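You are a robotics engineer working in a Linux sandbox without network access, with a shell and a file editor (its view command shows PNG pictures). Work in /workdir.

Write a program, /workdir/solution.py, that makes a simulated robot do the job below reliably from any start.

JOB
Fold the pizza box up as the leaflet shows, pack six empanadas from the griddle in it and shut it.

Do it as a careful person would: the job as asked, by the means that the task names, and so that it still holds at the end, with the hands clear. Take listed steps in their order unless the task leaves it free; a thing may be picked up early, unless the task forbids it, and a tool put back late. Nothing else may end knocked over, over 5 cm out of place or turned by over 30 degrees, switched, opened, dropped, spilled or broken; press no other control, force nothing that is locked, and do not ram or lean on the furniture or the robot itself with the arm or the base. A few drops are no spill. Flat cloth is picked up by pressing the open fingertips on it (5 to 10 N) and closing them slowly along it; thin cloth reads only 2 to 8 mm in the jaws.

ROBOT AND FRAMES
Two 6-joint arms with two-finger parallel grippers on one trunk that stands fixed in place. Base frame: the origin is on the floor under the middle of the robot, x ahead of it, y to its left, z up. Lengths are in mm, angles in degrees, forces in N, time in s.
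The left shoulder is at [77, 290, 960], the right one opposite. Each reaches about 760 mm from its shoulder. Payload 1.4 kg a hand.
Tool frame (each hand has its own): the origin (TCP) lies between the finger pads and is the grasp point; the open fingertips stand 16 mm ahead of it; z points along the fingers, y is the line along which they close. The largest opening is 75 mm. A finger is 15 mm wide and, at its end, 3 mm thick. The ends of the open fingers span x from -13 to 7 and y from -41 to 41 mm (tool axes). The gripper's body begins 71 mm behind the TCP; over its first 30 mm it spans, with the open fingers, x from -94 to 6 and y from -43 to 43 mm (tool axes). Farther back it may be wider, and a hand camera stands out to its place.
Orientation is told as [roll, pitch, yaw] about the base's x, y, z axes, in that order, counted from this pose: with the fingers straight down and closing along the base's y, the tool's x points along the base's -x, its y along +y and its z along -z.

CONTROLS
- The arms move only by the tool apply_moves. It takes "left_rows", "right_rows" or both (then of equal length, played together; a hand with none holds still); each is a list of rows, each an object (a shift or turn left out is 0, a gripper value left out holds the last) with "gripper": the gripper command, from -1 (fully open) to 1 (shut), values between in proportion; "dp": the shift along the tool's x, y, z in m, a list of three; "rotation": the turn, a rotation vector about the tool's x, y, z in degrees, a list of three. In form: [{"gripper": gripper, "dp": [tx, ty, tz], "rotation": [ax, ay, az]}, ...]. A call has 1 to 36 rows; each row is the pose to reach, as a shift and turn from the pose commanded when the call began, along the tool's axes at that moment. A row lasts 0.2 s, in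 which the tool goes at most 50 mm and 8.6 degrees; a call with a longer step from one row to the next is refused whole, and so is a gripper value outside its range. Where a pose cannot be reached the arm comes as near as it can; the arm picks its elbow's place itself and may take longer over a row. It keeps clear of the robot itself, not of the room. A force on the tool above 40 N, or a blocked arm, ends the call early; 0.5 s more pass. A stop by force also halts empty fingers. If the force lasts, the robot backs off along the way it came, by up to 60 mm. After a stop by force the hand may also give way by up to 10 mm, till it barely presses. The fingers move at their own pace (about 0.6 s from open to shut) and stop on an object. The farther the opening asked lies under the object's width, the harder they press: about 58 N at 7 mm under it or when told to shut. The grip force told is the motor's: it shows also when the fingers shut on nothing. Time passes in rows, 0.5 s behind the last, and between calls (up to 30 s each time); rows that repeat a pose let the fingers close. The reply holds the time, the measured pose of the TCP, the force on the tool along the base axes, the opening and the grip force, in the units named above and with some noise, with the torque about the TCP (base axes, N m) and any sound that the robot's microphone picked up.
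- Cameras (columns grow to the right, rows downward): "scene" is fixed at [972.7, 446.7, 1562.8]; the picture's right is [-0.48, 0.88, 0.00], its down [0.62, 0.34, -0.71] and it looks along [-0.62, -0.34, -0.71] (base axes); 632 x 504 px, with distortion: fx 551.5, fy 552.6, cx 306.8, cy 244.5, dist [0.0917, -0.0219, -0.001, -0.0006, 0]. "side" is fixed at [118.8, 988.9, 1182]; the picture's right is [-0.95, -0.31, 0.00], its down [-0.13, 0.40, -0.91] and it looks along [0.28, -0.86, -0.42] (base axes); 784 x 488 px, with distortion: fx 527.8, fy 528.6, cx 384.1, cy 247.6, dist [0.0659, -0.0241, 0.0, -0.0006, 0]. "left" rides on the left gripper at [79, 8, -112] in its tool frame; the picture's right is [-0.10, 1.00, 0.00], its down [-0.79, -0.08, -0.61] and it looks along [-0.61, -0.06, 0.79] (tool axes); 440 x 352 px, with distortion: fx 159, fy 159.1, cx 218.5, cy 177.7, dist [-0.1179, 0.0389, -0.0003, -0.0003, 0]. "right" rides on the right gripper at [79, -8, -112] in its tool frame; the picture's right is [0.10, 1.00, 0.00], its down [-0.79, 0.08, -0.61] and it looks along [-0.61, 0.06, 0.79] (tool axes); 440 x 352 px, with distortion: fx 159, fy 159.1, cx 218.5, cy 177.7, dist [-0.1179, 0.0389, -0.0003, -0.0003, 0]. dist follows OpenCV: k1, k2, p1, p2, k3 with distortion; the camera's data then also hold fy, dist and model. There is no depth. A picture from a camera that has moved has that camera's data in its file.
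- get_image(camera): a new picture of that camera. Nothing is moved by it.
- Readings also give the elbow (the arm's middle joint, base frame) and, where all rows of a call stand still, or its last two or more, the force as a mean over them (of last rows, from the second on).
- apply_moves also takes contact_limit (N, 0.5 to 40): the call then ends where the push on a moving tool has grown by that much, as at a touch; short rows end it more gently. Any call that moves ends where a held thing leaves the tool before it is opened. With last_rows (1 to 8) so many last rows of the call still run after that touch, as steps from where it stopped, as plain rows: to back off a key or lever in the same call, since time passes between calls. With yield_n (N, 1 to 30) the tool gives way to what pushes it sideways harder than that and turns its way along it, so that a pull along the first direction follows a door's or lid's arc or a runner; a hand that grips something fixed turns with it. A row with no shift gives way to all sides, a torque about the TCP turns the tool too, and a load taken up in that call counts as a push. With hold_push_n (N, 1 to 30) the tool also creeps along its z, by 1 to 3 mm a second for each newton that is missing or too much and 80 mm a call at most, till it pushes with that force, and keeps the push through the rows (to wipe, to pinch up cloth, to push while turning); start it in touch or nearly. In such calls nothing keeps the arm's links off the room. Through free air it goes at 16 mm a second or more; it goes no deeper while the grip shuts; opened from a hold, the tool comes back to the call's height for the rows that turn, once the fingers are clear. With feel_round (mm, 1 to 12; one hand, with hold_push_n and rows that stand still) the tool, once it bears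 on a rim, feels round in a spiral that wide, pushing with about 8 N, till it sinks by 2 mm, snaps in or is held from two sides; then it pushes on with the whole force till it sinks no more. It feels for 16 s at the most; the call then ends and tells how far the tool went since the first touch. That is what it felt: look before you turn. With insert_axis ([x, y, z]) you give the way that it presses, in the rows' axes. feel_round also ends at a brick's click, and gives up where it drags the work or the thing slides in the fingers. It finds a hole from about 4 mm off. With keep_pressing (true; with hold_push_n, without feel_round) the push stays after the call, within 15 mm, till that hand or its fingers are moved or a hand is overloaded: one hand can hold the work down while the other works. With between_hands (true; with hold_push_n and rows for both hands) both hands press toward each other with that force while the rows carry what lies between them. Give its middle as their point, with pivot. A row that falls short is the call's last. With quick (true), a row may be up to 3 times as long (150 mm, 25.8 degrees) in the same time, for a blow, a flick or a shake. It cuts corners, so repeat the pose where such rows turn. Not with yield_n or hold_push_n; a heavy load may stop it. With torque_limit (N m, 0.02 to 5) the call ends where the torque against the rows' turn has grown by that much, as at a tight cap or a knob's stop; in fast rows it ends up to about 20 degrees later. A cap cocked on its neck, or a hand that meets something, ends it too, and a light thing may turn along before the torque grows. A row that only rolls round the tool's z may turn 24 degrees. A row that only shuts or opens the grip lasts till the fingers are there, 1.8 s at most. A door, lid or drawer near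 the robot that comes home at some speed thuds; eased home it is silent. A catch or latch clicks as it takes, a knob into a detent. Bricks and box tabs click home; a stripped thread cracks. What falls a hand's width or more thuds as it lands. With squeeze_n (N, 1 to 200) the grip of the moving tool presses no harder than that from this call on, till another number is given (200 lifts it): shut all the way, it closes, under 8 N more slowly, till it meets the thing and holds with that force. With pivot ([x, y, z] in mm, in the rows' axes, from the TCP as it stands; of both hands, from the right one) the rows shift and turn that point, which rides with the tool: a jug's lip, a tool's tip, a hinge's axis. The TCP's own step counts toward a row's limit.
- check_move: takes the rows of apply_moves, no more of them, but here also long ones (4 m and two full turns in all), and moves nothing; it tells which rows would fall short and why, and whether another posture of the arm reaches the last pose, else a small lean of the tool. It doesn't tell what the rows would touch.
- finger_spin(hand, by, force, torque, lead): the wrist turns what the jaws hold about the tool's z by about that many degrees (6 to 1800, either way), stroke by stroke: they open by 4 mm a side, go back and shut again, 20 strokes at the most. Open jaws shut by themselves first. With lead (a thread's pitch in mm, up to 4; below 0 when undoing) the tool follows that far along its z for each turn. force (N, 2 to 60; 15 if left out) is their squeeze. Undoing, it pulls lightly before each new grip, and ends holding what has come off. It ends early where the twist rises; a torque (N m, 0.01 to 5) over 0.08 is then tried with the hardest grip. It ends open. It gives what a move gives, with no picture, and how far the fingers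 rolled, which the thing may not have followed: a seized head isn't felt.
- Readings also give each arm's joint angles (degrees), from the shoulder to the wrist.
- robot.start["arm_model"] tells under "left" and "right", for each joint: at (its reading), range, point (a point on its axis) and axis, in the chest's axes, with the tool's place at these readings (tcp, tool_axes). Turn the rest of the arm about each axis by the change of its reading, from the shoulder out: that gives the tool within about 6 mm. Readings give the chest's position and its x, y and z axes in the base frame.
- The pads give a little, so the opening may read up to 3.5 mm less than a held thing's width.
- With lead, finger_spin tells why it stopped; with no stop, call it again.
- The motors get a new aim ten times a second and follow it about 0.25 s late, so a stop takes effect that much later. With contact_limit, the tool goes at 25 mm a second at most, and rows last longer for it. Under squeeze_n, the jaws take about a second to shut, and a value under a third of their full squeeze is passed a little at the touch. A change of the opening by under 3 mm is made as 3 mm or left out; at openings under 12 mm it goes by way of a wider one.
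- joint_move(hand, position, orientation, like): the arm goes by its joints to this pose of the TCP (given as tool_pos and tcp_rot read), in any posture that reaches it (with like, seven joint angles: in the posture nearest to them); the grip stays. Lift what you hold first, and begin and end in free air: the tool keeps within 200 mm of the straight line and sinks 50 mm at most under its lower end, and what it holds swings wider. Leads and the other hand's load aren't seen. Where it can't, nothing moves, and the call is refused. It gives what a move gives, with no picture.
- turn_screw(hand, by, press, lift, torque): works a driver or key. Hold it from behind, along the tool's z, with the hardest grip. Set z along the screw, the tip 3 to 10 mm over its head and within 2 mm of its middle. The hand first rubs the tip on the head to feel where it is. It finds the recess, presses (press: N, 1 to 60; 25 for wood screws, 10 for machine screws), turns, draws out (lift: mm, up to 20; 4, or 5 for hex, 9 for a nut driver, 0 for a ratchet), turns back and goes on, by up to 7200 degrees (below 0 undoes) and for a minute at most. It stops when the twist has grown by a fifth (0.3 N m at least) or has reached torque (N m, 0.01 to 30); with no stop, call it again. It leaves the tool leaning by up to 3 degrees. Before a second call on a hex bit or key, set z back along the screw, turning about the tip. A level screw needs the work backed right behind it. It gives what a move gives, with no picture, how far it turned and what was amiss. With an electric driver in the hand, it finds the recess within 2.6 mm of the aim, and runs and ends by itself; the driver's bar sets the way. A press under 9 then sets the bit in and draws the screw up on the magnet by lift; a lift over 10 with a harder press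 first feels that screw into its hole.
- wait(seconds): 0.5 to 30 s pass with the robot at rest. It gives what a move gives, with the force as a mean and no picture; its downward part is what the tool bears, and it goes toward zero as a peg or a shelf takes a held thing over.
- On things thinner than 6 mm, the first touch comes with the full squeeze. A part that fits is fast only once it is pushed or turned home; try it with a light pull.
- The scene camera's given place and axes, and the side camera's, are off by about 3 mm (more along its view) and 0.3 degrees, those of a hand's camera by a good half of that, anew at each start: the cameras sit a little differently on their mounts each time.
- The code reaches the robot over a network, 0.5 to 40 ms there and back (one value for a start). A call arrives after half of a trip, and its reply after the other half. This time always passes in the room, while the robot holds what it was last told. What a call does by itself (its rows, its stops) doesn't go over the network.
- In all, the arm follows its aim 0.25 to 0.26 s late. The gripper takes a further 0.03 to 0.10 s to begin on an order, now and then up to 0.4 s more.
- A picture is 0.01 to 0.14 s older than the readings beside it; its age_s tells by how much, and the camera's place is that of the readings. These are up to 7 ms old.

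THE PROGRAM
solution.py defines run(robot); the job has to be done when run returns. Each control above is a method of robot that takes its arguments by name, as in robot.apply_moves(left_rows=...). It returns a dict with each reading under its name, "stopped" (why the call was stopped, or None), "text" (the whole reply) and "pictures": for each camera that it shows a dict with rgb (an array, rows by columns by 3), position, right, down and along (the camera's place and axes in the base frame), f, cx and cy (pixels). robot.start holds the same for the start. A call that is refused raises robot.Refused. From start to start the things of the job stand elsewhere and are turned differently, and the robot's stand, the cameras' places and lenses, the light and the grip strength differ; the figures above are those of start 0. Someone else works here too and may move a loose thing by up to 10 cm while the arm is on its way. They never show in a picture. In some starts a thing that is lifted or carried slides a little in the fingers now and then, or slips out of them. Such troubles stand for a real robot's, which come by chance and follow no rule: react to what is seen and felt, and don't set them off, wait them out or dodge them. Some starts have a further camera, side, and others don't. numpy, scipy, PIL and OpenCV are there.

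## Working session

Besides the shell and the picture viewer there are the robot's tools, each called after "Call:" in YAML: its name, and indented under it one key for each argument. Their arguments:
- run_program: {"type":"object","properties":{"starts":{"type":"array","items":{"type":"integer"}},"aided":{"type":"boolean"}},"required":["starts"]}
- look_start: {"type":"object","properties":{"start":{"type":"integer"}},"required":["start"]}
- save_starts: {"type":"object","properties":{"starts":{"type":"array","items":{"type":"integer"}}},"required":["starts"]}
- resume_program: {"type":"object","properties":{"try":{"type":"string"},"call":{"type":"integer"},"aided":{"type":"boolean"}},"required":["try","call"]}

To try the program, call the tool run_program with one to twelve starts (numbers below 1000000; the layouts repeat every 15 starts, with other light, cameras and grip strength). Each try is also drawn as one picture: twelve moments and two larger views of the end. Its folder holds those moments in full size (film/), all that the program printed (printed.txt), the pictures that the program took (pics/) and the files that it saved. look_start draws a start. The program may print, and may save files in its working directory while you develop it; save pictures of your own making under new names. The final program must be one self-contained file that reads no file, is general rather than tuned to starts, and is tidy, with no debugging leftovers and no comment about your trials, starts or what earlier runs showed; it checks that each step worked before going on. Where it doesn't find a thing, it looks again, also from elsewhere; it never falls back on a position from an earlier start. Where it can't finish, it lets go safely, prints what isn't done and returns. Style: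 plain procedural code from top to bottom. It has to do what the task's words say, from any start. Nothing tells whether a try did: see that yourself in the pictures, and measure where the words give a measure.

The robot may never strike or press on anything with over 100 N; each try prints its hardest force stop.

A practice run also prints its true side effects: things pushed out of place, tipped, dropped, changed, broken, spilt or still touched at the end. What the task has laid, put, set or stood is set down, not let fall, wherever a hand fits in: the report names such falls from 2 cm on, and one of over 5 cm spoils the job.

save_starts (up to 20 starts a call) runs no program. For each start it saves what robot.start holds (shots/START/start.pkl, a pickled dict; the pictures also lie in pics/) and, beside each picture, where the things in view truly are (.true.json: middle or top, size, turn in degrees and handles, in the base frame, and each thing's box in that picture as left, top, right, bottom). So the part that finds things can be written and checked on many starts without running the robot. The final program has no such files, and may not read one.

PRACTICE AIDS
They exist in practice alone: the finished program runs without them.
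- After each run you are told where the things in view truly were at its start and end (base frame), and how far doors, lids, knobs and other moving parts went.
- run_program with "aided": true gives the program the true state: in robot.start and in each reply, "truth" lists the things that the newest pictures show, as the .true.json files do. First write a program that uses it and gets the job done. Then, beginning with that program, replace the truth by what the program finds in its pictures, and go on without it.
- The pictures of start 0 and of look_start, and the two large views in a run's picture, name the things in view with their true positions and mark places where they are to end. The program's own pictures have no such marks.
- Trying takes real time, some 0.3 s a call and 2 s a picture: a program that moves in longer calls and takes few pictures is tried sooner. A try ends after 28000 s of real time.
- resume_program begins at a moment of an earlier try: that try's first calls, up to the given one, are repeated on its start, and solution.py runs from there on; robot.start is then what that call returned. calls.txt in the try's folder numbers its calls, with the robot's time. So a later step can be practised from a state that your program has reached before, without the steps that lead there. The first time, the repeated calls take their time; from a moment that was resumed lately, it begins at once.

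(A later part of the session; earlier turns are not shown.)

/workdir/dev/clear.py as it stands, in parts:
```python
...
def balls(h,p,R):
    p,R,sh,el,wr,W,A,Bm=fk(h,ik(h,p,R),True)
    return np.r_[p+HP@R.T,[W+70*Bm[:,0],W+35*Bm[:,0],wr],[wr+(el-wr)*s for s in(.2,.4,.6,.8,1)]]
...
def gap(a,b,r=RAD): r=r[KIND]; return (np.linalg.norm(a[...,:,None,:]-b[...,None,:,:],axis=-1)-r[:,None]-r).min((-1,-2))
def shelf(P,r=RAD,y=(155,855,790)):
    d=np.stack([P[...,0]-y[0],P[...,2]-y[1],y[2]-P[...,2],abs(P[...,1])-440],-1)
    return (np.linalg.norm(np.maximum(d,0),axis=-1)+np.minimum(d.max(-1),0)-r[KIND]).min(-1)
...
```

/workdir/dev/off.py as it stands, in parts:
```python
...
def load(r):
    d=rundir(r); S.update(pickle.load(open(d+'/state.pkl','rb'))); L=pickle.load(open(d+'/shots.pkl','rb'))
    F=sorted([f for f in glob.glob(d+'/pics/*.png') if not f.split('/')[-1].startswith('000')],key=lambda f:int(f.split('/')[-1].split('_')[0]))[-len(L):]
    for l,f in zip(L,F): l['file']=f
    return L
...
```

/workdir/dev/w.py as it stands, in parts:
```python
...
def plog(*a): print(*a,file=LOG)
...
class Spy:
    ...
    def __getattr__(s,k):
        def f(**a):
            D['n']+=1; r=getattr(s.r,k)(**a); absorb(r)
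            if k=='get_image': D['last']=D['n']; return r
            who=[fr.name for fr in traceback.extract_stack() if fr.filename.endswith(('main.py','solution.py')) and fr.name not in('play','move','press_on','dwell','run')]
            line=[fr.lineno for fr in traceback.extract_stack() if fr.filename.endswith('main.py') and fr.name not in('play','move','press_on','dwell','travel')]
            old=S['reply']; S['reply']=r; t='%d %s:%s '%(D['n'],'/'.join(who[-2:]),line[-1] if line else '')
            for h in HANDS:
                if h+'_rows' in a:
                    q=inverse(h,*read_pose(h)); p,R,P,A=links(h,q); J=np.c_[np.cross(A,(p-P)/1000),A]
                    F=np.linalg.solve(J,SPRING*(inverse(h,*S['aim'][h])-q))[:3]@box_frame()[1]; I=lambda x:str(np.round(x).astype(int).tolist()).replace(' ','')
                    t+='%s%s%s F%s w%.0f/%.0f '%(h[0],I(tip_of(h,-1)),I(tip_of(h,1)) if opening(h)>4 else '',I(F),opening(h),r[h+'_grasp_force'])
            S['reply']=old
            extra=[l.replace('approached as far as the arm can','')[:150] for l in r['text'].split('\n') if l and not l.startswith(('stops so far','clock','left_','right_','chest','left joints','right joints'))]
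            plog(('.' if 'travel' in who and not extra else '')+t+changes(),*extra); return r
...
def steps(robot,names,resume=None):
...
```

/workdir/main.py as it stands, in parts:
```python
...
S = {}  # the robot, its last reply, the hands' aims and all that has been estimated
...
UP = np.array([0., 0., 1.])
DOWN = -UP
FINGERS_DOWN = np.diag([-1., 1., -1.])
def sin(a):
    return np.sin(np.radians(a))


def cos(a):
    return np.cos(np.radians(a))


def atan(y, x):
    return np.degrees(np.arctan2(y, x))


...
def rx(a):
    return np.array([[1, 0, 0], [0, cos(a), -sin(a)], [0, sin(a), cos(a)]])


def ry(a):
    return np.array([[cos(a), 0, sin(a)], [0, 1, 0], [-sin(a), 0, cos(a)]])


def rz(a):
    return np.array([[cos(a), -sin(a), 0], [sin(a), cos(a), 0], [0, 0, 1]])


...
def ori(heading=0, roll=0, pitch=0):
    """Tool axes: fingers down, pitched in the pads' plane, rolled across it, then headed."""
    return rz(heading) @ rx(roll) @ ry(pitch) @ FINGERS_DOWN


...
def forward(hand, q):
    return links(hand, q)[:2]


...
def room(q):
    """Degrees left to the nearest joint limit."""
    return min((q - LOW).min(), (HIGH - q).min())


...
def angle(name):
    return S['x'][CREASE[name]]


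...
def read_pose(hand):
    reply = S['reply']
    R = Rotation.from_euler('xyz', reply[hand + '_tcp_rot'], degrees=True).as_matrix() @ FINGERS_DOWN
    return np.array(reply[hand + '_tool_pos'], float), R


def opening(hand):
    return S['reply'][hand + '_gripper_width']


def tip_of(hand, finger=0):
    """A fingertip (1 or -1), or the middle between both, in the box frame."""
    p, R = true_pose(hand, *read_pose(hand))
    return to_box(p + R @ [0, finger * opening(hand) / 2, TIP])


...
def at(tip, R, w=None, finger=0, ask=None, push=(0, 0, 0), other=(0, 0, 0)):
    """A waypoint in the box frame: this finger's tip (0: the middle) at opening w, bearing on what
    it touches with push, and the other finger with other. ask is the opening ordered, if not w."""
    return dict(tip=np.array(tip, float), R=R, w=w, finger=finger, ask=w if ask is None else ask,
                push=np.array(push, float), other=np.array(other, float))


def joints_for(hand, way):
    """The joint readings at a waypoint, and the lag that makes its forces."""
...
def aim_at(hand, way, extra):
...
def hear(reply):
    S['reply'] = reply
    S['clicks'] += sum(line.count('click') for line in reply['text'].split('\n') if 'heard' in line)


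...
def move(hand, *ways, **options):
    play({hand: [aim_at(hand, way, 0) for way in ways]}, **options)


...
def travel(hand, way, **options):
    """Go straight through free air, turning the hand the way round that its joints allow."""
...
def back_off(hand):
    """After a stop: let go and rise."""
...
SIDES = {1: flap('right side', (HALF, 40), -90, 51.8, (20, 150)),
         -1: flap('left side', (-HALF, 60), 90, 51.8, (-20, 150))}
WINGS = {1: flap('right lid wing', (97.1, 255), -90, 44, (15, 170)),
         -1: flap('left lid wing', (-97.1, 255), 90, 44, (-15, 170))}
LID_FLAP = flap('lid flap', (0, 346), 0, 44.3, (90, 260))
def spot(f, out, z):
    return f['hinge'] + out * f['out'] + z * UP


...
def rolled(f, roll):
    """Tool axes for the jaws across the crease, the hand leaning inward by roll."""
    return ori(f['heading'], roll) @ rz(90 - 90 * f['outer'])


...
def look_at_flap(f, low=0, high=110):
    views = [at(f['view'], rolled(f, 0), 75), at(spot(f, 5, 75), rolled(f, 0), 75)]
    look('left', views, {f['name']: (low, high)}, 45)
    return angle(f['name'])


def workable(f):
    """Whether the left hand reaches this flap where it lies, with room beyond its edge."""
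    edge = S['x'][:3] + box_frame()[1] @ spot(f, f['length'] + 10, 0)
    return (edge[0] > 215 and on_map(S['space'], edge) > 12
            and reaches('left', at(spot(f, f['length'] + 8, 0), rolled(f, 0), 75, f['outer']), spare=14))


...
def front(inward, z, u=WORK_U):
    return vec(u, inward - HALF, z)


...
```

```bash
cd /workdir; ./sm 098_start1/ '^(>>|==|!!|MARK)' 130 2>/dev/null; grep -E '^(>>|==|!!|MARK)' runs/098_start1/log.txt | cut -c1-130; echo; grep -E '^(>>|==|!!|MARK)' runs/098_start13/log.txt | cut -c1-130
```

```text
#### film
#### pics
>> find_blank t0/5 box 460,86,2 err [-0. -1. -0.]  box=(460,87,741,2,0)
MARK find_blank 0
>> calibrate t34/42 box 461,86,2 err [ 1. -1. -0.]  
MARK survey 23
>> look t39/49 box 461,85,1 err [ 1. -2. -1.]  
== crack left side 
>> look t54/70 box 462,86,2 err [ 2. -0. -0.]  
== crack left side 
>> look t68/95 box 466,85,2 err [ 2. -1. -0.]  
== raise_flap [463.3 207.    0. ] 0 0 left side 
>> look t80/112 box 482,85,1 err [ 1. -1. -0.] LS 14(10) 
== raise_flap [463.3 207.    0. ] 0 0 left side 
>> look t92/132 box 495,86,1 err [ 1. -0. -0.]  
== crack left side 
>> look t111/167 box 501,85,1 err [1. 0. 0.]  
== raise_flap [463.3 207.    0. ] 0 0 left side 
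>> look t127/189 box 510,100,-1 err [ 1. -1.  0.]  
== raise_flap [463.3 207.    0. ] 48 7 left side 
>> look t155/231 box 463,207,-0 err [ 2. -1. -0.]  
== squeeze 160 left side 
>> look t175/262 box 465,207,-0 err [ 2.  0. -0.]  
== bring_to [389. 207.   4.] 
== shove -1 [389. 207.   4.] 
>> look t189/281 box 398,208,3 err [1. 1. 0.]  
>> look t193/286 box 399,206,3 err [ 2. -1.  0.]  
== crack right side 
>> look t208/305 box 399,206,3 err [ 2. -1.  0.]  
== crack right side 
>> look t224/326 box 399,206,3 err [ 2. -1.  0.]  
== crack right side 
>> look t240/349 box 390,207,3 err [ 2.  1. -0.]  
== crack right side 
>> look t256/376 box 383,205,2 err [ 2. -0.  0.]  
== raise_flap [389. 207.   4.] 0 0 right side 
>> look t269/394 box 359,207,2 err [ 2. -0. -0.]  
== raise_flap [389. 207.   4.] 0 0 right side 
>> look t282/413 box 327,206,1 err [ 2. -1.  0.]  
== crack right side 
>> look t297/440 box 309,207,0 err [ 1. -0.  0.] RS 6(10) 
== crack right side 
!! crack stopped in row 9 (left hand): the force on the tool passed its limit at 40 N (the readings are from 
== back_off left 
>> look t311/462 box 305,206,-0 err [ 1.  0. -0.]  
== crack right side 
!! crack stopped in row 8 (left hand): the force on the tool passed its limit at 40 N (the readings are from 
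== back_off left 
>> look t326/484 box 300,206,-0 err [ 1.  0. -0.] RS 7(10) 
== crack right side 
!! crack stopped in row 10 (left hand): the force on the tool passed its limit at 40 N (the readings are from
== back_off left 
>> look t340/506 box 295,207,-1 err [2. 1. 0.]  
== crack right side 
>> look t354/529 box 282,205,-2 err [ 1.  0. -1.]  
== raise_flap [389. 207.   4.] 0 0 right side 
>> look t368/553 box 264,208,-1 err [ 2. -0.  0.] LS 85(78) 
== raise_flap [389. 207.   4.] 48 7 right side 
>> look t395/613 box 384,206,4 err [ 1.  1. -0.]  
== squeeze 160 right side 
!!!! the right side does not stay up
>> END t413/644 box 384,206,4 err [12.  2.  1.]  

>> find_blank t0/9 box 538,131,21 err [4. 0. 1.]  box=(534,131,741,20,0)
MARK find_blank 0
>> calibrate t40/52 box 538,132,21 err [4. 1. 1.]  
MARK survey 25
>> look t45/59 box 539,131,21 err [ 5. -0.  1.]  
== crack left side 
>> look t60/82 box 540,132,21 err [6. 1. 1.]  
== raise_flap [454.4 207.    0. ] 0 0 left side 
>> look t74/104 box 545,155,18 err [6. 2. 0.]  
== raise_flap [454.4 207.    0. ] 48 7 left side 
>> look t101/164 box 461,207,-0 err [6. 1. 1.]  
== squeeze 160 left side 
>> look t123/198 box 461,208,-1 err [5. 1. 0.]  
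== bring_to [389. 207.   4.] 
== shove -1 [389. 207.   4.] 
>> look t138/218 box 399,207,3 err [5. 2. 0.]  
>> look t142/224 box 399,207,3 err [ 5.  2. -0.]  
== crack right side 
>> look t159/244 box 399,206,3 err [ 5.  1. -0.]  
== crack right side 
>> look t175/265 box 399,204,3 err [ 5.  0. -0.]  
== raise_flap [389. 207.   4.] 0 0 right side 
>> look t189/286 box 360,209,1 err [4. 1. 0.]  
== raise_flap [389. 207.   4.] 48 7 right side 
>> look t216/331 box 390,205,4 err [5. 2. 0.]  
== squeeze 160 right side 
>> look t238/360 box 386,203,4 err [ 5.  1. -0.]  
MARK fold_sides 130
== bring_to [393. 207.   6.] 
== shove 1 [393. 207.   6.] 
>> look t251/382 box 391,207,5 err [ 4.  0. -0.]  
>> calibrate t281/418 box 391,208,5 err [ 4.  1. -0.]  
MARK to_work_place 158
== fold_ear left 1 1 158 90 
>> look t284/422 box 392,208,5 err [5. 1. 0.]  
== hold right 0 -140 28 45 20 
== sweep_ear left 1 1 158 
>> look t303/461 box 392,207,5 err [6. 1. 0.]  
== sweep_ear left 1 1 164 
>> look t317/496 box 391,207,5 err [5. 1. 0.]  
== sweep_ear left 1 1 170 
>> look t330/527 box 390,207,6 err [ 5.  1. -0.]  
== sweep_ear left 1 1 170 
>> look t343/556 box 391,205,5 err [5. 0. 0.]  
== sweep_ear left 1 1 170 
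!! fold_ear the right back ear does not stay in
!!!! the right back ear does not stay in
>> END t356/582 box 391,205,5 err [5. 0. 0.] RS 83(69) RBE 10(96) 
```

```bash
cd /workdir; sed -n '/MARK to_work_place/,$p' runs/098_start13/log.txt | grep -v '^\.[0-9]' | cut -c1-150 | sed 's/fold_ear\///' | head -60; echo ======; sed -n '/t193\/286/,/t297\/440/p' runs/098_start1/log.txt | grep -v '^\.' | cut -c1-170 | sed 's/fold_flap\///'
```

```text
MARK to_work_place 158
== fold_ear left 1 1 158 90 
.  fit left 161 89/98 [391.  208.7 739.3   4.9]
.  fit left 161 102/113 [391.7 207.7 739.3   5. ]
>> look t284/422 box 392,208,5 err [5. 1. 0.]  
== hold right 0 -140 28 45 20 
163 hold:1048 r[-6,-144,1] F[5,5,-21] w0/41 
== sweep_ear left 1 1 158 
165 sweep_ear:1069 l[136,133,28] F[-2,1,0] w0/23 
166 sweep_ear:1070 l[101,71,37] F[-2,-2,0] w0/22 box=(387,206,742,5,0) WT=1 RBE=3 RS=104
167 sweep_ear:1071 
168 sweep_ear:1072 l[79,136,94] F[5,1,4] w0/22 box=(386,206,742,5,0) RBE=1 RS=83
.  fit left 170 86/98 [391.  208.  739.3   4.9]
.  fit left 170 91/111 [391.6 206.5 739.3   5.1]
>> look t303/461 box 392,207,5 err [6. 1. 0.]  
== sweep_ear left 1 1 164 
172 sweep_ear:1069 l[137,135,30] F[-14,0,-1] w0/22 
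173 sweep_ear:1070 l[103,68,37] F[-1,-2,0] w0/22 RBE=4 RS=102
174 sweep_ear:1071 RS=101
175 sweep_ear:1072 l[82,137,95] F[-4,0,2] w0/22 BW=-1 RBE=3 RS=83
.  fit left 177 83/97 [390.6 207.4 739.4   5.1]
.  fit left 177 98/111 [391.  206.5 739.4   5.2]
>> look t317/496 box 391,207,5 err [5. 1. 0.]  
== sweep_ear left 1 1 170 
179 sweep_ear:1069 l[134,138,29] F[-5,-1,-1] w0/22 
180 sweep_ear:1070 l[107,66,36] F[0,-2,0] w0/22 BW=0 RBE=6 RS=98
181 sweep_ear:1071 
182 sweep_ear:1072 l[81,137,98] F[-4,-1,1] w0/22 box=(385,206,742,6,0) BW=-1 RBE=5 RS=83
.  fit left 184 86/95 [389.4 207.5 739.4   5.7]
.  fit left 184 95/107 [389.6 206.7 739.4   5.7]
>> look t330/527 box 390,207,6 err [ 5.  1. -0.]  
== sweep_ear left 1 1 170 
186 sweep_ear:1069 l[133,139,32] F[-9,-1,-2] w0/22 
187 sweep_ear:1070 l[105,99,42] F[2,-9,-4] w0/23 box=(386,205,742,5,0) BW=0 RBE=10 RS=100
188 sweep_ear:1071 
189 sweep_ear:1072 l[81,135,96] F[-1,0,2] w0/22 BW=-1 RS=84
.  fit left 191 86/99 [390.9 205.6 739.4   5.2]
.  fit left 191 100/110 [390.8 205.4 739.4   5.2]
>> look t343/556 box 391,205,5 err [5. 0. 0.]  
== sweep_ear left 1 1 170 
193 sweep_ear:1069 l[130,140,28] F[3,0,0] w0/23 
194 sweep_ear:1070 l[98,67,33] F[0,-1,0] w0/23 BW=0 RBE=168 RS=69
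195 sweep_ear:1071 
196 sweep_ear:1072 l[84,139,98] F[-11,-1,0] w0/23 box=(386,205,741,5,0) RBE=96
!! fold_ear the right back ear does not stay in
!!!! the right back ear does not stay in
>> END t356/582 box 391,205,5 err [5. 0. 0.] RS 83(69) RBE 10(96) 
======
>> look t193/286 box 399,206,3 err [ 2. -1.  0.]  
== crack right side 
120 crack:916 l[82,39,3][157,39,0] F[2,0,-6] w75/0 
121 crack:917 l[82,37,3][151,37,0] F[-10,2,-6] w69/0 box=(397,207,741,3,0)
122 crack:919 l[81,36,2][149,36,-1] F[-7,0,-20] w68/12 
123 crack:926 l[77,39,1][113,39,15] F[-3,1,-19] w39/0 box=(398,207,741,3,0) RS=2
124 crack:927 l[73,35,72][148,34,72] F[15,-3,1] w75/0 box=(397,207,742,3,0)
>> look t208/305 box 399,206,3 err [ 2. -1.  0.]  
== crack right side 
130 crack:916 l[81,38,4][155,38,0] F[7,-1,-6] w75/0 
131 crack:917 l[83,36,3][152,36,1] F[-3,0,-6] w68/0 box=(397,207,741,3,0)
132 crack:919 l[83,36,2][149,35,-1] F[-17,3,-20] w66/18 box=(398,207,741,3,0) RS=1
133 crack:926 l[79,38,0][122,38,19] F[-4,0,-19] w47/0 box=(397,207,741,3,0) RS=8
134 crack:927 l[74,35,70][149,35,70] F[7,-1,1] w75/0 box=(397,207,742,3,0)
>> look t224/326 box 399,206,3 err [ 2. -1.  0.]  
== crack right side 
140 crack:916 l[81,37,4][156,37,0] F[3,0,-6] w75/0 
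141 crack:917 l[83,36,3][149,36,1] F[-14,3,-6] w66/4 box=(396,207,741,3,0)
142 crack:919 l[83,36,2][148,36,-1] F[0,-1,-20] w65/10 
143 crack:926 l[85,37,0][118,37,15] F[-5,1,-17] w36/0 box=(390,206,741,3,0) LS=78
144 crack:927 l[75,35,70][150,35,71] F[9,-2,1] w75/0 box=(388,206,742,3,0)
>> look t240/349 box 390,207,3 err [ 2.  1. -0.]  
== crack right side 
150 crack:916 l[81,39,4][156,39,0] F[5,-1,-7] w75/0 
151 crack:917 l[84,37,3][150,37,1] F[-10,2,-6] w66/4 box=(388,206,741,3,0)
152 crack:919 l[83,37,2][148,37,-1] F[3,-2,-20] w66/15 
153 crack:926 l[82,39,1][122,38,19] F[-4,0,-17] w44/0 box=(383,206,741,2,0) RS=9
154 crack:927 l[72,37,71][147,37,71] F[14,-3,1] w75/0 box=(381,205,742,2,0)
>> look t256/376 box 383,205,2 err [ 2. -0.  0.]  
== raise_flap [389. 207.   4.] 0 0 right side 
160 raise_flap:944 l[83,39,4][158,39,0] F[4,-1,-3] w75/0 
161 raise_flap:948 l[95,41,31] F[1,-1,1] w0/35 box=(357,207,741,2,0) RS=7
162 raise_flap:962 l[88,38,72][148,38,71] F[4,0,2] w60/0 
>> look t269/394 box 359,207,2 err [ 2. -0. -0.]  
== raise_flap [389. 207.   4.] 0 0 right side 
168 raise_flap:944 l[81,41,4][155,40,0] F[11,-3,-4] w75/0 
169 raise_flap:948 l[94,40,32] F[11,-3,1] w0/46 box=(325,207,742,1,0)
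170 raise_flap:962 l[87,39,71][147,39,71] F[9,-2,2] w60/0 
>> look t282/413 box 327,206,1 err [ 2. -1.  0.]  
== crack right side 
176 crack:916 l[80,39,4][154,39,0] F[7,-2,-7] w75/0 
177 crack:917 l[80,38,4][146,38,2] F[7,-3,-7] w66/0 box=(322,207,741,1,0) RS=8
178 crack:919 l[81,37,2][145,37,0] F[6,-3,-20] w64/10 
179 crack:926 l[82,39,1][111,39,15] F[2,-4,-17] w32/0 box=(314,207,742,1,0) RS=10
180 crack:927 l[69,38,72][144,38,72] F[18,-5,1] w75/0 box=(308,207,742,0,0)
>> look t297/440 box 309,207,0 err [ 1. -0.  0.] RS 6(10) 
```

```bash
cd /workdir; cat > dev/cr.py <<'E'
import sys,glob,re
for d in sorted(glob.glob('/workdir/runs/%s*/log.txt'%sys.argv[1])):
    st={}; cur=None; out=[]
    for l in open(d):
        if l.startswith('== '):
            if cur: out.append(cur)
            cur=None; m=re.match(r'== (crack|raise_flap|squeeze).*(left|right|lid) (side|lid wing|flap)',l)
            if m:
                k={'side':'S','lid wing':'W','flap':'F'}[m.group(3)]; k=m.group(2)[0].upper()+k
                cur=[m.group(1)[0]+('R' if ' 7 ' in l else ''),k,[st.get(k,0)],st.get('box',(0,))[0]]
        for k,v in re.findall(r'\b([A-Z]+)=(-?\d+)',l):
            st[k]=int(v)
            if cur and k==cur[1]: cur[2].append(int(v))
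        m=re.search(r'box=\((\d+),(\d+)',l)
        if m: st['box']=(int(m.group(1)),int(m.group(2)))
        if l.startswith('!! ') and cur: cur[0]+='!'
    if cur: out.append(cur)
    print(d.split('/')[-2],' '.join('%s%s@%d:%d-%d-%d'%(a,k,x,v[0],max(v),v[-1]) for a,k,v,x in out))
E
python3 dev/cr.py 097; python3 dev/cr.py 098; grep -n "def crack4" -A22 dev/fold.py
```

```text
097_start0 cRS@303:0-9-9 rRS@301:9-56-24 rRS@250:24-88-43 rRRS@227:43-134-78 cLS@405:0-9-9 rLS@405:9-67-30 rRLS@427:30-133-78 sLS@426:78-127-78 sLS@426:78-124-78 sLS@427:78-123-78 sLS@428:78-127-78 sLS@428:78-127-78 sLS@429:78-132-78 sLS@429:78-134-80
097_start1 cLS@460:0-7-7 cLS@460:7-12-12 rLS@464:12-13-13 rLS@469:13-13-11 rLS@479:11-14-14 rLS@488:14-14-11 rLS@496:11-11-9 rLS@503:9-10-10 rLS@511:10-69-34 rRLS@531:34-107-62 sLS@532:62-108-63 sLS@538:63-107-63
097_start13 cLS@534:0-9-9 rLS@532:9-58-28 rLS@570:28-89-43 rRLS@578:43-105-61 s!LS@581:61-104-104 s!LS@585:61-105-104 s!LS@600:61-102-102 s!LS@613:61-61-61 s!LS@611:61-61-61 s!LS@610:61-61-61 s!LS@610:61-61-61 s!LS@610:61-61-61
097_start2 cRS@396:0-13-13 rRS@392:13-70-32 rRRS@359:32-136-80 cLS@414:0-12-12 rLS@415:12-70-32 rRLS@446:32-131-76 sLS@441:76-116-76 sLS@442:76-117-76 sLS@443:76-119-76 sLS@444:76-119-76 sLS@445:76-124-76 sLS@447:76-123-76 sLS@448:76-120-76 sLS@449:76-120-76 sLS@451:76-123-76
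097_start5 cLS@398:0-8-8 cLS@396:8-16-14 rLS@403:14-87-41 rRLS@420:41-129-75 sLS@419:75-125-75 sLS@420:75-134-80 cRS@389:0-12-12 rRS@388:12-69-32 rRRS@353:32-136-80
097_start6 cRS@408:0-37-14 rRS@407:14-69-31 rRRS@374:31-137-81 cLS@411:0-0-0 cLS@409:0-0-0 cLS@407:0-0-0 cLS@404:0-8-8 cLS@405:8-14-14 rLS@415:14-84-40 rRLS@447:40-124-72 sLS@454:72-126-74 sLS@456:74-125-74 sLS@457:74-134-79
098_start0 cRS@303:0-5-5 cRS@303:5-11-11 rRS@293:11-76-35 rRRS@262:35-134-79 sRS@348:79-140-83 c!LS@408:1-1-1 cLS@408:1-1-0 cLS@413:0-10-10 rLS@412:10-83-39 rRLS@430:39-134-79 sLS@411:79-136-80
098_start1 cLS@460:0-7-7 cLS@460:7-11-11 rLS@464:11-11-10 rLS@481:10-10-8 cLS@494:8-9-9 rLS@500:9-75-34 rRLS@509:34-119-69 sLS@461:69-135-79 cRS@397:1-2-2 cRS@397:2-8-8 cRS@397:8-8-8 cRS@388:8-9-9 rRS@381:9-9-7 rRS@357:7-7-7 cRS@325:7-10-10 c!RS@308:10-10-9 c!RS@304:9-10-10 c!RS@299:10-10-10 cRS@293:10-29-12 rRS@281:12-86-42 rRRS@262:42-136-80 sRS@383:80-136-80
098_start13 cLS@534:0-12-12 rLS@534:12-86-42 rRLS@539:42-124-72 sLS@455:72-137-80 cRS@394:1-1-0 cRS@394:0-37-13 rRS@394:13-88-42 rRRS@356:42-136-80 sRS@385:80-140-83
098_start2 cRS@396:0-12-12 rRS@390:12-86-42 rRRS@365:42-136-80 sRS@381:80-139-82 c!LS@414:0-0-0 cLS@414:0-9-9 rLS@414:9-85-40 rRLS@446:40-137-80 sLS@415:80-136-80
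098_start5 cLS@398:0-10-10 rLS@394:10-85-41 rRLS@421:41-133-78 sLS@401:78-137-80 cRS@392:1-12-12 rRS@391:12-85-40 rRRS@357:40-136-80
098_start6 cRS@408:0-0-0 cRS@408:0-2-2 cRS@409:2-38-14 rRS@408:14-89-43 rRRS@369:43-136-80 s!RS@385:80-116-116 cLS@407:0-11-11 rLS@406:11-86-41 rRLS@441:41-126-74 sLS@421:74-137-81
122:def crack4(f,D=18,Fi=4,sq=13,top=36,turn=3,a=16):
123-    h,O,o,L=f.h,f.O,f.o,f.L; t0=angle(f.name); plog('--- crack4',f.name,D,Fi,sq,top,turn,a)
124-    x0=L*cos(t0); w=min(75,a+x0+7); r0=-np.degrees(3/w); P=f.P(x0+7-w,3)
125-    mv(h,(P+[0,0,67],O(0),w,-o),squeeze_n=sq)
126-    mv(h,(P+[0,0,10],O(r0),w,-o),(P,O(r0),w,-o,None,3*Z,3*Z),step=12,tag='land')
127-    P=tipnow(h,-o)
128-    mv(h,(P,O(r0),w,-o,None,D*Z,3*Z-2*f.d),(P,O(r0),w-7,-o,1,D*Z,3*Z-Fi*f.d),tag='close')
129-    w=S['r'][h+'_gripper_width']; P=tipnow(h,-o); a=w-x0; way=[]
130-    for t in np.arange(turn,top+1,turn)*1.0:
131-        dx,dz=a+L*cos(max(t,t0)),L*sin(t)
132-        way.append((P,O(r0+np.degrees(np.arctan2(dz,dx))),np.hypot(dx,dz),-o,1,D*Z,-Fi*f.d))
133-    mv(h,*way,turn=8.5,tag='crack'); R=way[-1][1]
134-    mv(h,(P,R,75,-o,None,5*Z),(P-8*f.d+[0,0,6],O(15),75,-o),(P-8*f.d+[0,0,67],O(0),75,-o),turn=8); snap(h); wait(.5,'rest'); setbox()
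135-def foldup(f,top=140,k=0.005):
136-    plog('=====',f.name)
137-    for i in range(4):
138-        if angle(f.name)>9: break
139-        crack4(f,top=36)
140-    arcfold(f,top,k)
141-SS=np.linspace(0,66,23)
142-FING=np.array([[x,y*np.interp(s,[0,16,71],[3,7,22])*(1 if x>0 else .6),-s] for s in SS for x in(6,np.interp(s,[0,16,44,66],[-6,-20,-50,-94])) for y in(-1,1)])
143-def reachout(R,d,up):
144-    P=FING@R.T; return (P[P[:,2]<up]@d).max()
```

```bash
cd /workdir
cat > solution.py <<'E'
import sys; sys.path.insert(0,'/workdir/dev')
from w import *
def crack2(f,od=5,sq=13,D=18,bias=4,parts=4,a=16):
    plog('== crack',f['name'],od,sq,D,bias,parts)
    inner, out, length, fold = -f['outer'], f['out'], f['length'], angle(f['name'])
    edge = length * cos(fold)
    w = min(75, edge + 7+a)
    level = -atan(3, w)
    P, R = spot(f, edge + 7 - w, 3), rolled(f, level)
    travel('left', at(P + 67 * UP, rolled(f, 0), w, inner), squeeze_n=sq)
    move('left', at(P + 10 * UP, R, w, inner), at(P, R, w, inner, push=3 * DOWN, other=3 * DOWN), step=12)
    move('left', *[at(tip_of('left', inner), R, w - 8, inner, push=5 * DOWN, other=1.5 * DOWN - 1.5 * out)] * 3)
    P = tip_of('left', inner)
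    move('left', at(P, R, w - 8, inner, push=D * DOWN, other=od * DOWN - 2 * out),
         at(P, R, w - 9, inner, ask=0, push=D * DOWN, other=od * DOWN - bias * out))
    P, behind, ways = tip_of('left', inner), opening('left') - edge, []
    for t in range(3, 37, 3):
        x, z = behind + length * cos(max(t, fold)), length * sin(t)
        R = rolled(f, level + atan(z, x))
        ways.append(at(P, R, np.hypot(x, z), inner, ask=0, push=D * DOWN, other=-bias * out))
    n=12//parts
    for k in range(0,12,n): move('left', *ways[k:k+n], turn=8.5)
    move('left', at(P, R, 75, inner, push=5 * DOWN), at(P - 8 * out + 6 * UP, rolled(f, 15), 75, inner),
         at(P - 8 * out + 67 * UP, rolled(f, 0), 75, inner), turn=8)
def jm(hand):
    p,R=S['aim'][hand]
    try:
        t=S['reply']['clock']
        r=S['robot'].joint_move(hand=hand,position=p.tolist(),orientation=Rotation.from_matrix(R@FINGERS_DOWN).as_euler('xyz',degrees=True).tolist(),like=S['reply'][hand+'_joint angles']); hear(r)
        plog('JM',r['clock']-t,r['stopped'],read_pose(hand)[0]-p,tip_of(hand))
    except Exception as e: plog('JM refused',e)
def exp():
    for f in (SIDES[1],SIDES[-1],WINGS[1],WINGS[-1],LID_FLAP):
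        if workable(f):
            look_at_flap(f)
            try: crack2(f)
            except Trouble: back_off('left')
    travel('left',at((0,0,60),ori(),0)); jm('left')
    move('left',at((0,0,3),ori(),0),at((0,0,3),ori(),0,push=10*DOWN),step=12); jm('left')
    move('left',at((0,0,3),ori(),0,push=15*DOWN)); move('left',at((0,0,60),ori(),0))
    move('left',at((0,0,3),ori(),0),at((0,0,3),ori(),0,push=5*DOWN),step=12)
    S['aim']['left']=aim_at('left',at((0,0,3),ori(),0,push=17*DOWN),0)[:2]; jm('left'); move('left',at((0,0,60),ori(),0))
    for r in([dict(dp=[0,0,.01])],[dict(dp=[-.6,0,0])],[dict(dp=[0,0,0],rotation=[0,0,170])]):
        plog({k:v for k,v in S['robot'].r.check_move(left_rows=r).items() if k!='pictures'})
def run(robot): steps(robot,['find_blank','survey',exp])
E
sed -i "s/if fr.filename.endswith('main.py') and fr.name not in('play','move','press_on','dwell','travel')/if fr.filename.endswith(('main.py','solution.py')) and fr.name not in('play','move','press_on','dwell','travel')/" dev/w.py
```

```text
(no output)
```

Call:
run_program:
  starts: [6,10]
  aided: true

```text
start 6: the program ran to its end; ended at 149 s after 104 calls; force stops 0; side effects: none; picture: runs/099_start6/film.png
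truly, at the start (base frame, mm): pizza box middle [408.0, 156.0, 741.0], turned 8.0 degrees; empanada middle [358.0, -203.0, 757.0], turned -6.0 degrees; pizza box inside top [408.0, 158.0, 743.0], turned 8.0 degrees; empanada middle [460.0, -205.0, 757.0], turned 5.0 degrees; empanada middle [359.0, -125.0, 757.0], turned 3.0 degrees; empanada middle [563.0, -207.0, 757.0], turned -3.0 degrees; empanada middle [462.0, -127.0, 757.0], turned -4.0 degrees; empanada middle [565.0, -129.0, 757.0], turned 4.0 degrees; pizza box left side middle [283.0, 138.0, 741.0], turned to 0.0 degrees (shut 90.0, open 0.0); pizza box left front ear middle [301.0, 12.0, 741.0], turned to -0.0 degrees (shut 90.0, open 0.0); pizza box front wall middle [427.0, 30.0, 741.0], turned to -0.0 degrees (shut 90.0, open 0.0); pizza box wall top middle [431.0, 2.0, 741.0], turned to -0.0 degrees (shut 90.0, open 0.0); pizza box inner wall middle [435.0, -27.0, 741.0], turned to 0.0 degrees (shut 90.0, open 0.0); pizza box left back ear middle [265.0, 263.0, 741.0], turned to 0.0 degrees (shut 90.0, open 0.0); pizza box back wall middle [390.0, 282.0, 741.0], turned to -0.0 degrees (shut 90.0, open 0.0); griddle middle [461.0, -168.0, 745.0], turned -91.0 degrees
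truly, at the end (base frame, mm): pizza box middle [410.0, 155.0, 742.0], turned 8.0 degrees; empanada middle [358.0, -203.0, 757.0], turned -6.0 degrees; pizza box inside top [409.0, 157.0, 743.0], turned 8.0 degrees; empanada middle [460.0, -205.0, 757.0], turned 5.0 degrees; empanada middle [359.0, -125.0, 757.0], turned 3.0 degrees; empanada middle [563.0, -207.0, 757.0], turned -3.0 degrees; empanada middle [462.0, -127.0, 757.0], turned -4.0 degrees; empanada middle [565.0, -129.0, 757.0], turned 4.0 degrees; pizza box right side middle [535.0, 172.0, 747.0], turned to 11.8 degrees (shut 90.0, open 0.0); pizza box left side middle [284.0, 138.0, 746.0], turned to 10.8 degrees (shut 90.0, open 0.0); pizza box front wall middle [427.0, 29.0, 742.0], turned to 0.0 degrees (shut 90.0, open 0.0); pizza box back wall middle [392.0, 281.0, 742.0], turned to 0.0 degrees (shut 90.0, open 0.0); pizza box wall top middle [431.0, 0.0, 742.0], turned to -0.0 degrees (shut 90.0, open 0.0); sponge middle [310.0, -540.0, 836.0], turned 0.0 degrees; pizza box right back ear middle [517.0, 298.0, 747.0], turned to -0.0 degrees (shut 90.0, open 0.0); pizza box right front ear middle [552.0, 46.0, 747.0], turned to -0.0 degrees (shut 90.0, open 0.0)
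truly, parts that move: pizza box left side turns from 90 (shut) to 0 (open) degrees: 0 at the start, 0 to 27 on the way, 10.8 at the end; pizza box left front ear turns from 90 (shut) to 0 (open) degrees: -0 at the start, -0 to 0.2 on the way, 0.2 at the end; pizza box front wall turns from 90 (shut) to 0 (open) degrees: -0 at the start, -0 to -0 on the way, 0 at the end; pizza box wall top turns from 90 (shut) to 0 (open) degrees: -0 at the start, -0 to -0 on the way, -0 at the end; pizza box inner wall turns from 90 (shut) to 0 (open) degrees: 0 at the start, 0 to 0 on the way, 0 at the end; pizza box left back ear turns from 90 (shut) to 0 (open) degrees: 0 at the start, 0 to 0.1 on the way, 0.1 at the end; pizza box back wall turns from 90 (shut) to 0 (open) degrees: -0 at the start, -0 to -0 on the way, 0 at the end; pizza box right side turns from 90 (shut) to 0 (open) degrees: 0 at the start, 0 to 28.4 on the way, 11.8 at the end

start 10: the program ran to its end; ended at 121 s after 78 calls; force stops 1, the hardest at 40 N; side effects: none; picture: runs/099_start10/film.png
truly, at the start (base frame, mm): pizza box middle [428.0, 163.0, 741.0], turned -3.0 degrees; empanada middle [453.0, -306.0, 757.0], turned -1.0 degrees; pizza box inside top [428.0, 165.0, 743.0], turned -3.0 degrees; empanada middle [448.0, -228.0, 757.0], turned 8.0 degrees; empanada middle [551.0, -221.0, 757.0], turned 1.0 degrees; empanada middle [659.0, -293.0, 757.0], turned 2.0 degrees; empanada middle [556.0, -299.0, 757.0], turned 10.0 degrees; empanada middle [654.0, -215.0, 757.0], turned 9.0 degrees; sponge middle [310.0, -590.0, 836.0], turned 0.0 degrees; pastry ball middle [310.0, -720.0, 836.0], turned 83.0 degrees; pastry ball middle [380.0, -720.0, 836.0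], turned 41.0 degrees; pizza box left front ear middle [296.0, 42.0, 741.0], turned to -0.0 degrees (shut 90.0, open 0.0); pestle middle [190.0, -800.0, 890.0], turned 0.0 degrees; kitchen scale middle [70.0, -650.0, 829.0], turned 180.0 degrees; pizza box left side middle [301.0, 169.0, 741.0], turned to 0.0 degrees (shut 90.0, open 0.0); pizza box front wall middle [422.0, 36.0, 741.0], turned to -0.0 degrees (shut 90.0, open 0.0)
truly, at the end (base frame, mm): pizza box middle [430.0, 161.0, 742.0], turned -3.0 degrees; empanada middle [453.0, -306.0, 757.0], turned -1.0 degrees; pizza box inside top [430.0, 162.0, 743.0], turned -3.0 degrees; empanada middle [448.0, -228.0, 757.0], turned 8.0 degrees; empanada middle [551.0, -221.0, 757.0], turned 1.0 degrees; empanada middle [659.0, -293.0, 757.0], turned 2.0 degrees; empanada middle [556.0, -299.0, 757.0], turned 10.0 degrees; empanada middle [654.0, -215.0, 757.0], turned 9.0 degrees; pizza box back wall middle [436.0, 288.0, 742.0], turned to 0.0 degrees (shut 90.0, open 0.0); pizza box right side middle [557.0, 154.0, 742.0], turned to 0.1 degrees (shut 90.0, open 0.0); pizza box left side middle [303.0, 167.0, 744.0], turned to 6.3 degrees (shut 90.0, open 0.0); pizza box front wall middle [423.0, 33.0, 742.0], turned to 0.0 degrees (shut 90.0, open 0.0); pizza box wall top middle [422.0, 5.0, 742.0], turned to -0.0 degrees (shut 90.0, open 0.0); pizza box right back ear middle [563.0, 281.0, 742.0], turned to 0.0 degrees (shut 90.0, open 0.0); pizza box left back ear middle [310.0, 294.0, 744.0], turned to 0.0 degrees (shut 90.0, open 0.0); pizza box right front ear middle [550.0, 27.0, 742.0], turned to 0.0 degrees (shut 90.0, open 0.0)
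truly, parts that move: pizza box left front ear turns from 90 (shut) to 0 (open) degrees: -0 at the start, -0 to -0 on the way, 0 at the end; pizza box left side turns from 90 (shut) to 0 (open) degrees: 0 at the start, 0 to 17.6 on the way, 6.3 at the end; pizza box front wall turns from 90 (shut) to 0 (open) degrees: -0 at the start, -0 to 0.1 on the way, 0 at the end; pizza box wall top turns from 90 (shut) to 0 (open) degrees: -0 at the start, -0 to -0 on the way, -0 at the end; pizza box inner wall turns from 90 (shut) to 0 (open) degrees: 0 at the start, 0 to 0 on the way, 0 at the end; kitchen scale tare button slides from 0 (shut) to 2 (open) mm: -0 at the start, -0 to -0 on the way, -0 at the end; pizza box back wall turns from 90 (shut) to 0 (open) degrees: -0 at the start, -0 to -0 on the way, 0 at the end; pizza box right side turns from 90 (shut) to 0 (open) degrees: 0 at the start, 0 to 9.6 on the way, 0.1 at the end
FAILED stopped in row 8 (left hand): the force on the tool passed its limit at 40 N (the readings are from
```

```bash
cd /workdir; for s in 6 10; do sed -n '/MARK survey/,$p' runs/099_start$s/log.txt | grep -v '^\.' | grep -v '^>>' | cut -c1-420 | sed 's/exp\///; s/crack2:[0-9]* //'; done | cut -c1-420 | awk '{ if (length($0)>130 && $0 !~ /^\{|JM|joint/) print substr($0,1,130); else print }'
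```

```text
MARK survey 27
== crack right side 5 13 18 4 4
33 l[81,39,3][156,39,-1] F[10,-4,-6] w75/0 
34 l[83,37,2][150,37,0] F[15,-7,-6] w67/4 box=(407,156,741,8,0) RS=2
35 l[81,36,1][148,36,-2] F[11,-7,-22] w67/16 RS=1
36 l[81,37,2][147,36,7] F[-4,0,-18] w67/14 RS=10
37 l[79,37,1][144,37,13] F[-3,-1,-18] w66/10 RS=19
38 l[77,39,0][138,38,19] F[-3,-2,-19] w64/10 RS=28
39 l[81,37,1][115,37,15] F[1,-2,-18] w37/0 RS=12
40 l[72,35,70][147,34,70] F[1,1,0] w75/0 box=(406,155,742,8,0)
== crack left side 5 13 18 4 4
46 l[-162,59,0][-87,59,2] F[1,-1,-6] w75/0 box=(406,155,741,8,0)
47 l[-153,58,0][-88,58,2] F[2,-1,-7] w66/2 box=(405,155,741,8,0)
48 l[-153,58,-1][-88,58,2] F[3,0,-23] w66/15 
49 l[-152,58,7][-88,58,2] F[7,0,-18] w65/13 box=(406,155,741,8,0) LS=8
50 l[-150,57,15][-87,57,2] F[9,-1,-19] w65/9 LS=18
51 l[-146,57,22][-86,57,3] F[8,-1,-17] w63/9 LS=27
52 l[-126,57,20][-88,56,3] F[6,-3,-12] w41/0 box=(407,155,741,8,0) LS=11
53 l[-153,59,67][-78,59,67] F[-4,0,1] w75/0 box=(408,155,742,8,0)
== crack right lid wing 5 13 18 4 4
59 l[79,254,4][145,254,0] F[-1,0,-7] w66/0 
60 l[80,253,3][140,253,1] F[-5,-1,-6] w59/0 
61 l[77,251,1][135,251,-2] F[8,0,-23] w58/11 
62 l[76,253,1][134,253,5] F[-8,-1,-18] w58/9 RW=10
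63 l[77,253,1][116,253,7] F[-3,0,-19] w40/0 RW=0
64 l[76,252,0][95,253,4] F[-3,0,-19] w19/0 box=(409,155,742,8,0)
65 l[79,252,1] F[-2,1,-17] w0/0 
66 l[69,253,69][144,253,69] F[7,-1,0] w75/0 
== crack left lid wing 5 13 18 4 4
72 l[-153,251,1][-87,251,3] F[5,0,-11] w66/0 
73 l[-143,249,-1][-84,248,3] F[3,-2,-6] w60/0 
74 l[-140,247,-1][-83,247,2] F[10,-2,-23] w56/14 box=(408,154,742,8,0)
75 l[-138,248,6][-82,248,3] F[9,-1,-19] w56/12 LW=10
76 l[-136,248,13][-81,248,3] F[10,-1,-19] w56/9 LW=20
77 l[-133,248,19][-81,248,3] F[8,0,-17] w54/10 LW=29
78 l[-111,248,15][-83,247,3] F[6,-1,-12] w30/0 box=(410,154,742,8,0) LW=12
79 l[-149,248,67][-75,248,67] F[-2,2,4] w75/0 
== crack lid flap 5 13 18 4 4
85 l[1,328,3][2,397,1] F[0,1,-6] w69/0 
86 l[3,328,4][3,389,1] F[-4,-4,-6] w61/3 box=(410,156,742,8,0)
87 l[3,328,3][3,388,-1] F[1,-5,-22] w60/16 
88 l[3,328,3][3,388,6] F[0,-5,-18] w60/13 LF=9
89 l[2,327,3][3,386,13] F[-2,-6,-18] w59/10 LF=18
90 l[2,327,3][3,383,19] F[-5,-6,-18] w58/11 LF=28
91 l[3,328,3][3,379,24] F[2,-5,-18] w56/9 LF=37
92 l[3,317,65][3,392,65] F[-3,1,2] w75/0 box=(410,155,742,8,0) LF=14
94 jm:29 
JM 0.6999999999999886 None [ 0.1  0.3 -0.1] [ 1.8  6.2 68.3]
95 exp:39 l[0,1,3] F[3,-2,-10] w0/0 box=(410,155,741,8,0)
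96 jm:29 
JM 0.700000000000017 None [ 5.3 -1.5 21.9] [1.8 3.1 2.8]
97 exp:40 l[1,2,2] F[-1,0,-15] w0/0 
98 exp:40 l[0,2,55] F[-1,0,2] w0/0 box=(410,155,742,8,0)
99 exp:41 l[0,1,3] F[7,-4,-5] w0/0 box=(410,155,741,8,0)
100 jm:29 
JM 0.6999999999999886 None [ 7.4 -7.  36.7] [0.2 1.3 2.4]
101 exp:42 l[0,1,58] F[0,-1,1] w0/0 box=(410,155,742,8,0)
{'stopped': None, 'text': 'every row is in reach', 'every row is in reach': '', 'truth': [{'name': 'pizza box', 'centre': [410.0, 155.0, 742.0], 'size': [203.0, 203.0, 3.0], 'yaw': 8.0, 'tilt': 0, 'foot_top_z': [740.0, 743.0]}, {'name': 'empanada', 'centre': [358.0, -203.0, 757.0], 'size': [83.0, 43.0, 27.0], 'yaw': -6.0, 'tilt': 0, 'foot_top_z': [744.0, 771.0]}, {'name': 'pizza box inside', 'top': [409.0, 157.0, 743
{'stopped': None, 'text': 'left hand would fall short: row 1 (row 1: joint 4 at its end (1 is at the shoulder); short by 493.0 mm and 0.0 degrees; no clear posture reaches the last pose from here)', 'left hand would fall short': 'row 1 (row 1: joint 4 at its end (1 is at the shoulder); short by 493.0 mm and 0.0 degrees; no clear posture reaches the last pose from here)', 'truth': [{'name': 'pizza box', 'centre': [410
{'stopped': None, 'text': 'left hand would fall short: row 1 (row 1: joint 6 at its end (1 is at the shoulder); short by 1.0 mm and 15.0 degrees; no clear posture reaches the last pose from here)', 'left hand would fall short': 'row 1 (row 1: joint 6 at its end (1 is at the shoulder); short by 1.0 mm and 15.0 degrees; no clear posture reaches the last pose from here)', 'truth': [{'name': 'pizza box', 'centre': [410.0
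MARK survey 25
== crack right side 5 13 18 4 4
31 l[81,36,2][156,36,-2] F[18,-3,-5] w75/0 
32 l[83,34,1][150,34,-1] F[44,-10,-5] w66/3 box=(427,163,741,-3,0)
33 l[81,34,-2][147,34,-5] F[23,-6,-21] w66/15 
34 l[80,34,-1][146,34,4] F[-3,0,-18] w65/13 RS=10
35 l[81,34,-1][122,34,6] F[0,0,-19] w42/0 box=(428,163,741,-3,0) RS=0
36 l[82,36,-1][102,36,4] F[1,-1,-19] w21/0 box=(429,163,741,-3,0)
37 l[84,37,-1] F[1,0,-19] w0/32 box=(430,163,741,-2,0)
38 l[77,32,69][151,32,70] F[-40,10,-8] w74/0 box=(429,163,742,-3,0)
== crack left side 5 13 18 4 4
44 l[-165,60,-1][-91,60,1] F[6,-4,-7] w74/0 box=(429,163,741,-3,0)
45 l[-158,60,-1][-92,60,2] F[5,-4,-8] w66/1 box=(428,163,741,-3,0)
46 l[-156,60,-1][-96,60,1] F[6,-3,-24] w60/11 box=(426,163,741,-3,0)
47 l[-154,60,6][-95,60,1] F[8,-1,-18] w60/10 LS=8
48 l[-152,59,14][-95,59,1] F[9,0,-19] w58/10 LS=18
49 l[-138,59,16][-96,59,1] F[8,-1,-14] w44/0 box=(428,162,741,-3,0) LS=6
50 l[-119,58,12][-98,58,2] F[9,-1,-11] w23/0 
51 l[-162,58,67][-87,58,67] F[-2,-1,1] w75/0 box=(428,163,742,-3,0)
== crack right lid wing 5 13 18 4 4
57 l[77,257,2][145,258,-2] F[-63,-15,-8] w68/0 
58 l[78,257,1][139,257,-2] F[-52,-11,-7] w60/6 
59 l[74,256,-2][134,257,-6] F[-50,-10,-23] w60/15 
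60 l[74,257,-2][133,257,1] F[-46,-8,-18] w59/12 RW=9
61 l[74,257,-2][119,257,5] F[-23,-4,-18] w46/0 RW=0
62 l[76,256,-2] F[-13,-3,-19] w0/0 box=(430,163,742,-3,0)
63 l[78,257,-1] F[-10,-3,-16] w0/0 
64 l[68,261,65][143,261,65] F[-18,-6,-3] w75/0 
== crack lid flap 5 13 18 4 4
68 l[-3,329,2][-3,395,-2] F[1,0,-6] w66/0 
69 l[-2,330,2][-1,390,-1] F[-8,-7,-6] w60/0 
70 l[-3,330,-1][-2,387,-4] F[4,-2,-22] w57/14 
71 l[-2,329,0][-2,386,4] F[-5,-8,-18] w56/11 LF=9
72 l[-3,329,0][-2,384,10] F[-3,-7,-18] w56/8 LF=18
73 l[-3,331,1][-2,381,16] F[-9,-9,-18] w52/6 box=(430,162,742,-3,0) LF=26
74 l[-2,334,0][-2,359,11] F[-3,-4,-17] w28/0 LF=7
75 l[-5,323,66][-5,398,66] F[2,1,0] w75/0 box=(430,161,742,-3,0)
77 jm:29 
JM 0.7000000000000028 None [-0.8  0.7  0.9] [-0.8  0.6 60.9]
78 exp:39 l[1,0,2] F[-2,0,-10] w0/0  stopped in row 8 (left hand): the force on the tool passed its limit at 40 N (the readings ar
!!!! stopped in row 8 (left hand): the force on the tool passed its limit at 40 N (the readings are from after the stop); the comm
```

```bash
cd /workdir
cat dev/clear.py; cat > dev/t5.py <<'E'
import sys,pickle,glob; sys.path[:0]=['/workdir','/workdir/dev']
import numpy as np, main, clear
from main import *
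d=pickle.load(open(glob.glob('/workdir/runs/098_start5/mark_fold_ears.pkl')[0],'rb')); S.update(d['S'])
S['x'][[0,1,3]]=394,205,5
def P(h,w):
    q=joints_for(h,w)[0]; return forward(h,q),room(q)
for ur in(-10,-30,-50):
  for pr in(-28,-36):
    (pr_,rr)=P('right',at(front(3.3,8,ur),ori(0,0,pr),8)); br=clear.balls('right',*pr_); out=[]
    for ul in(70,88):
      for roll in(0,-15,-25,-35):
        for pitch in(-20,-10,0,10):
          for head in(-120,-90,-60,-30,0,30,60):
            R=rx(roll)@ry(pitch)@rz(head)@FINGERS_DOWN
            pl,rl=P('left',at(front(6,56,ul),R,0))
            if rl>8: out.append((round(clear.gap(clear.balls('left',*pl),br)),ul,roll,pitch,head,round(rl)))
    out.sort(reverse=True)
    print(ur,pr,'room %.0f shelf %.0f'%(rr,clear.shelf(br)),[max(o for o in out if o[2]==r) for r in(0,-15,-25,-35) if any(o[2]==r for o in out)])
E
python3 dev/t5.py
```

```text
from base import *
import re
from scipy.optimize import least_squares
HP=np.array([[-80,30,-75],[-80,-30,-75],[-5,30,-80],[-5,-30,-80],[-44,0,-120],[-44,0,-166],[79,0,-112],[30,0,-130],[-10,0,-10],[-35,0,-45.]]); HI_=[0,0,0,0,1,1,2,3,4,4]
def balls(h,p,R):
    p,R,sh,el,wr,W,A,Bm=fk(h,ik(h,p,R),True)
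    return np.r_[p+HP@R.T,[W+70*Bm[:,0],W+35*Bm[:,0],wr],[wr+(el-wr)*s for s in(.2,.4,.6,.8,1)]]
KIND=np.array(HI_+[5,5,6]+[7]*5)
RAD=np.array([25,45,25,12,25,40,45,40.])
def gap(a,b,r=RAD): r=r[KIND]; return (np.linalg.norm(a[...,:,None,:]-b[...,None,:,:],axis=-1)-r[:,None]-r).min((-1,-2))
def shelf(P,r=RAD,y=(155,855,790)):
    d=np.stack([P[...,0]-y[0],P[...,2]-y[1],y[2]-P[...,2],abs(P[...,1])-440],-1)
    return (np.linalg.norm(np.maximum(d,0),axis=-1)+np.minimum(d.max(-1),0)-r[KIND]).min(-1)
if __name__=='__main__':
    O=pickle.load(open('../runs/035_start6/chk.pkl','rb')); A=[];Sh=[];SN=[]
    for W,t in O:
        m=[(int(k),w) for k,w in re.findall(r'\(row (\d+): ([^;]*);',t)]
        k,w=min(m) if m else (32,'')
        if k==1: continue
        mid=lambda h:balls(h,(W[h][k-2][0]+W[h][min(k-1,30)][0])/2,W[h][0][1])
        if len(W)==2:
            if 'other arm' in w: A.append([mid('left'),mid('right')])
        else: (Sh if 'body' in w else SN).append(mid('left'))
    A,Sh,SN=map(np.array,(A,Sh,SN))
    res=lambda z: np.r_[gap(A[:,0],A[:,1],z[:8]),shelf(Sh,z[:8],z[8:]),np.minimum(shelf(SN,z[:8],z[8:]),0),(z-np.r_[RAD,155,855,790])*.1]
    z=least_squares(res,np.r_[RAD,155,855,790],loss='soft_l1',f_scale=4).x
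    print(z.round(),np.percentile(gap(A[:,0],A[:,1],z[:8]),[2,16,50,84,98]),np.percentile(shelf(Sh,z[:8],z[8:]),[2,16,50,84,98]))
-10 -28 room 44 shelf 87 [(7, 88, 0, 0, -30, 16), (23, 88, -15, 10, -60, 11), (31, 88, -25, 10, -30, 17), (29, 88, -35, 10, -30, 23)]
-10 -36 room 54 shelf 77 [(16, 88, 0, 0, 60, 27), (36, 88, -15, 10, -60, 11), (37, 88, -25, 10, -30, 17), (44, 88, -35, 10, -30, 23)]
-30 -28 room 49 shelf 67 [(21, 88, 0, 0, 60, 27), (41, 88, -15, 10, -60, 11), (40, 88, -25, 10, -30, 17), (47, 88, -35, 10, -30, 23)]
-30 -36 room 58 shelf 58 [(35, 88, 0, 0, 60, 27), (54, 88, -15, 10, -60, 11), (52, 88, -25, 10, 60, 26), (56, 88, -35, 10, 60, 30)]
-50 -28 room 54 shelf 47 [(39, 88, 0, 0, 60, 27), (54, 88, -15, 10, 60, 20), (56, 88, -25, 10, 60, 26), (60, 88, -35, 10, 60, 30)]
-50 -36 room 59 shelf 38 [(53, 70, 0, 10, 60, 13), (71, 88, -15, 10, -60, 11), (71, 88, -25, 10, 60, 26), (75, 88, -35, 10, 60, 30)]
```

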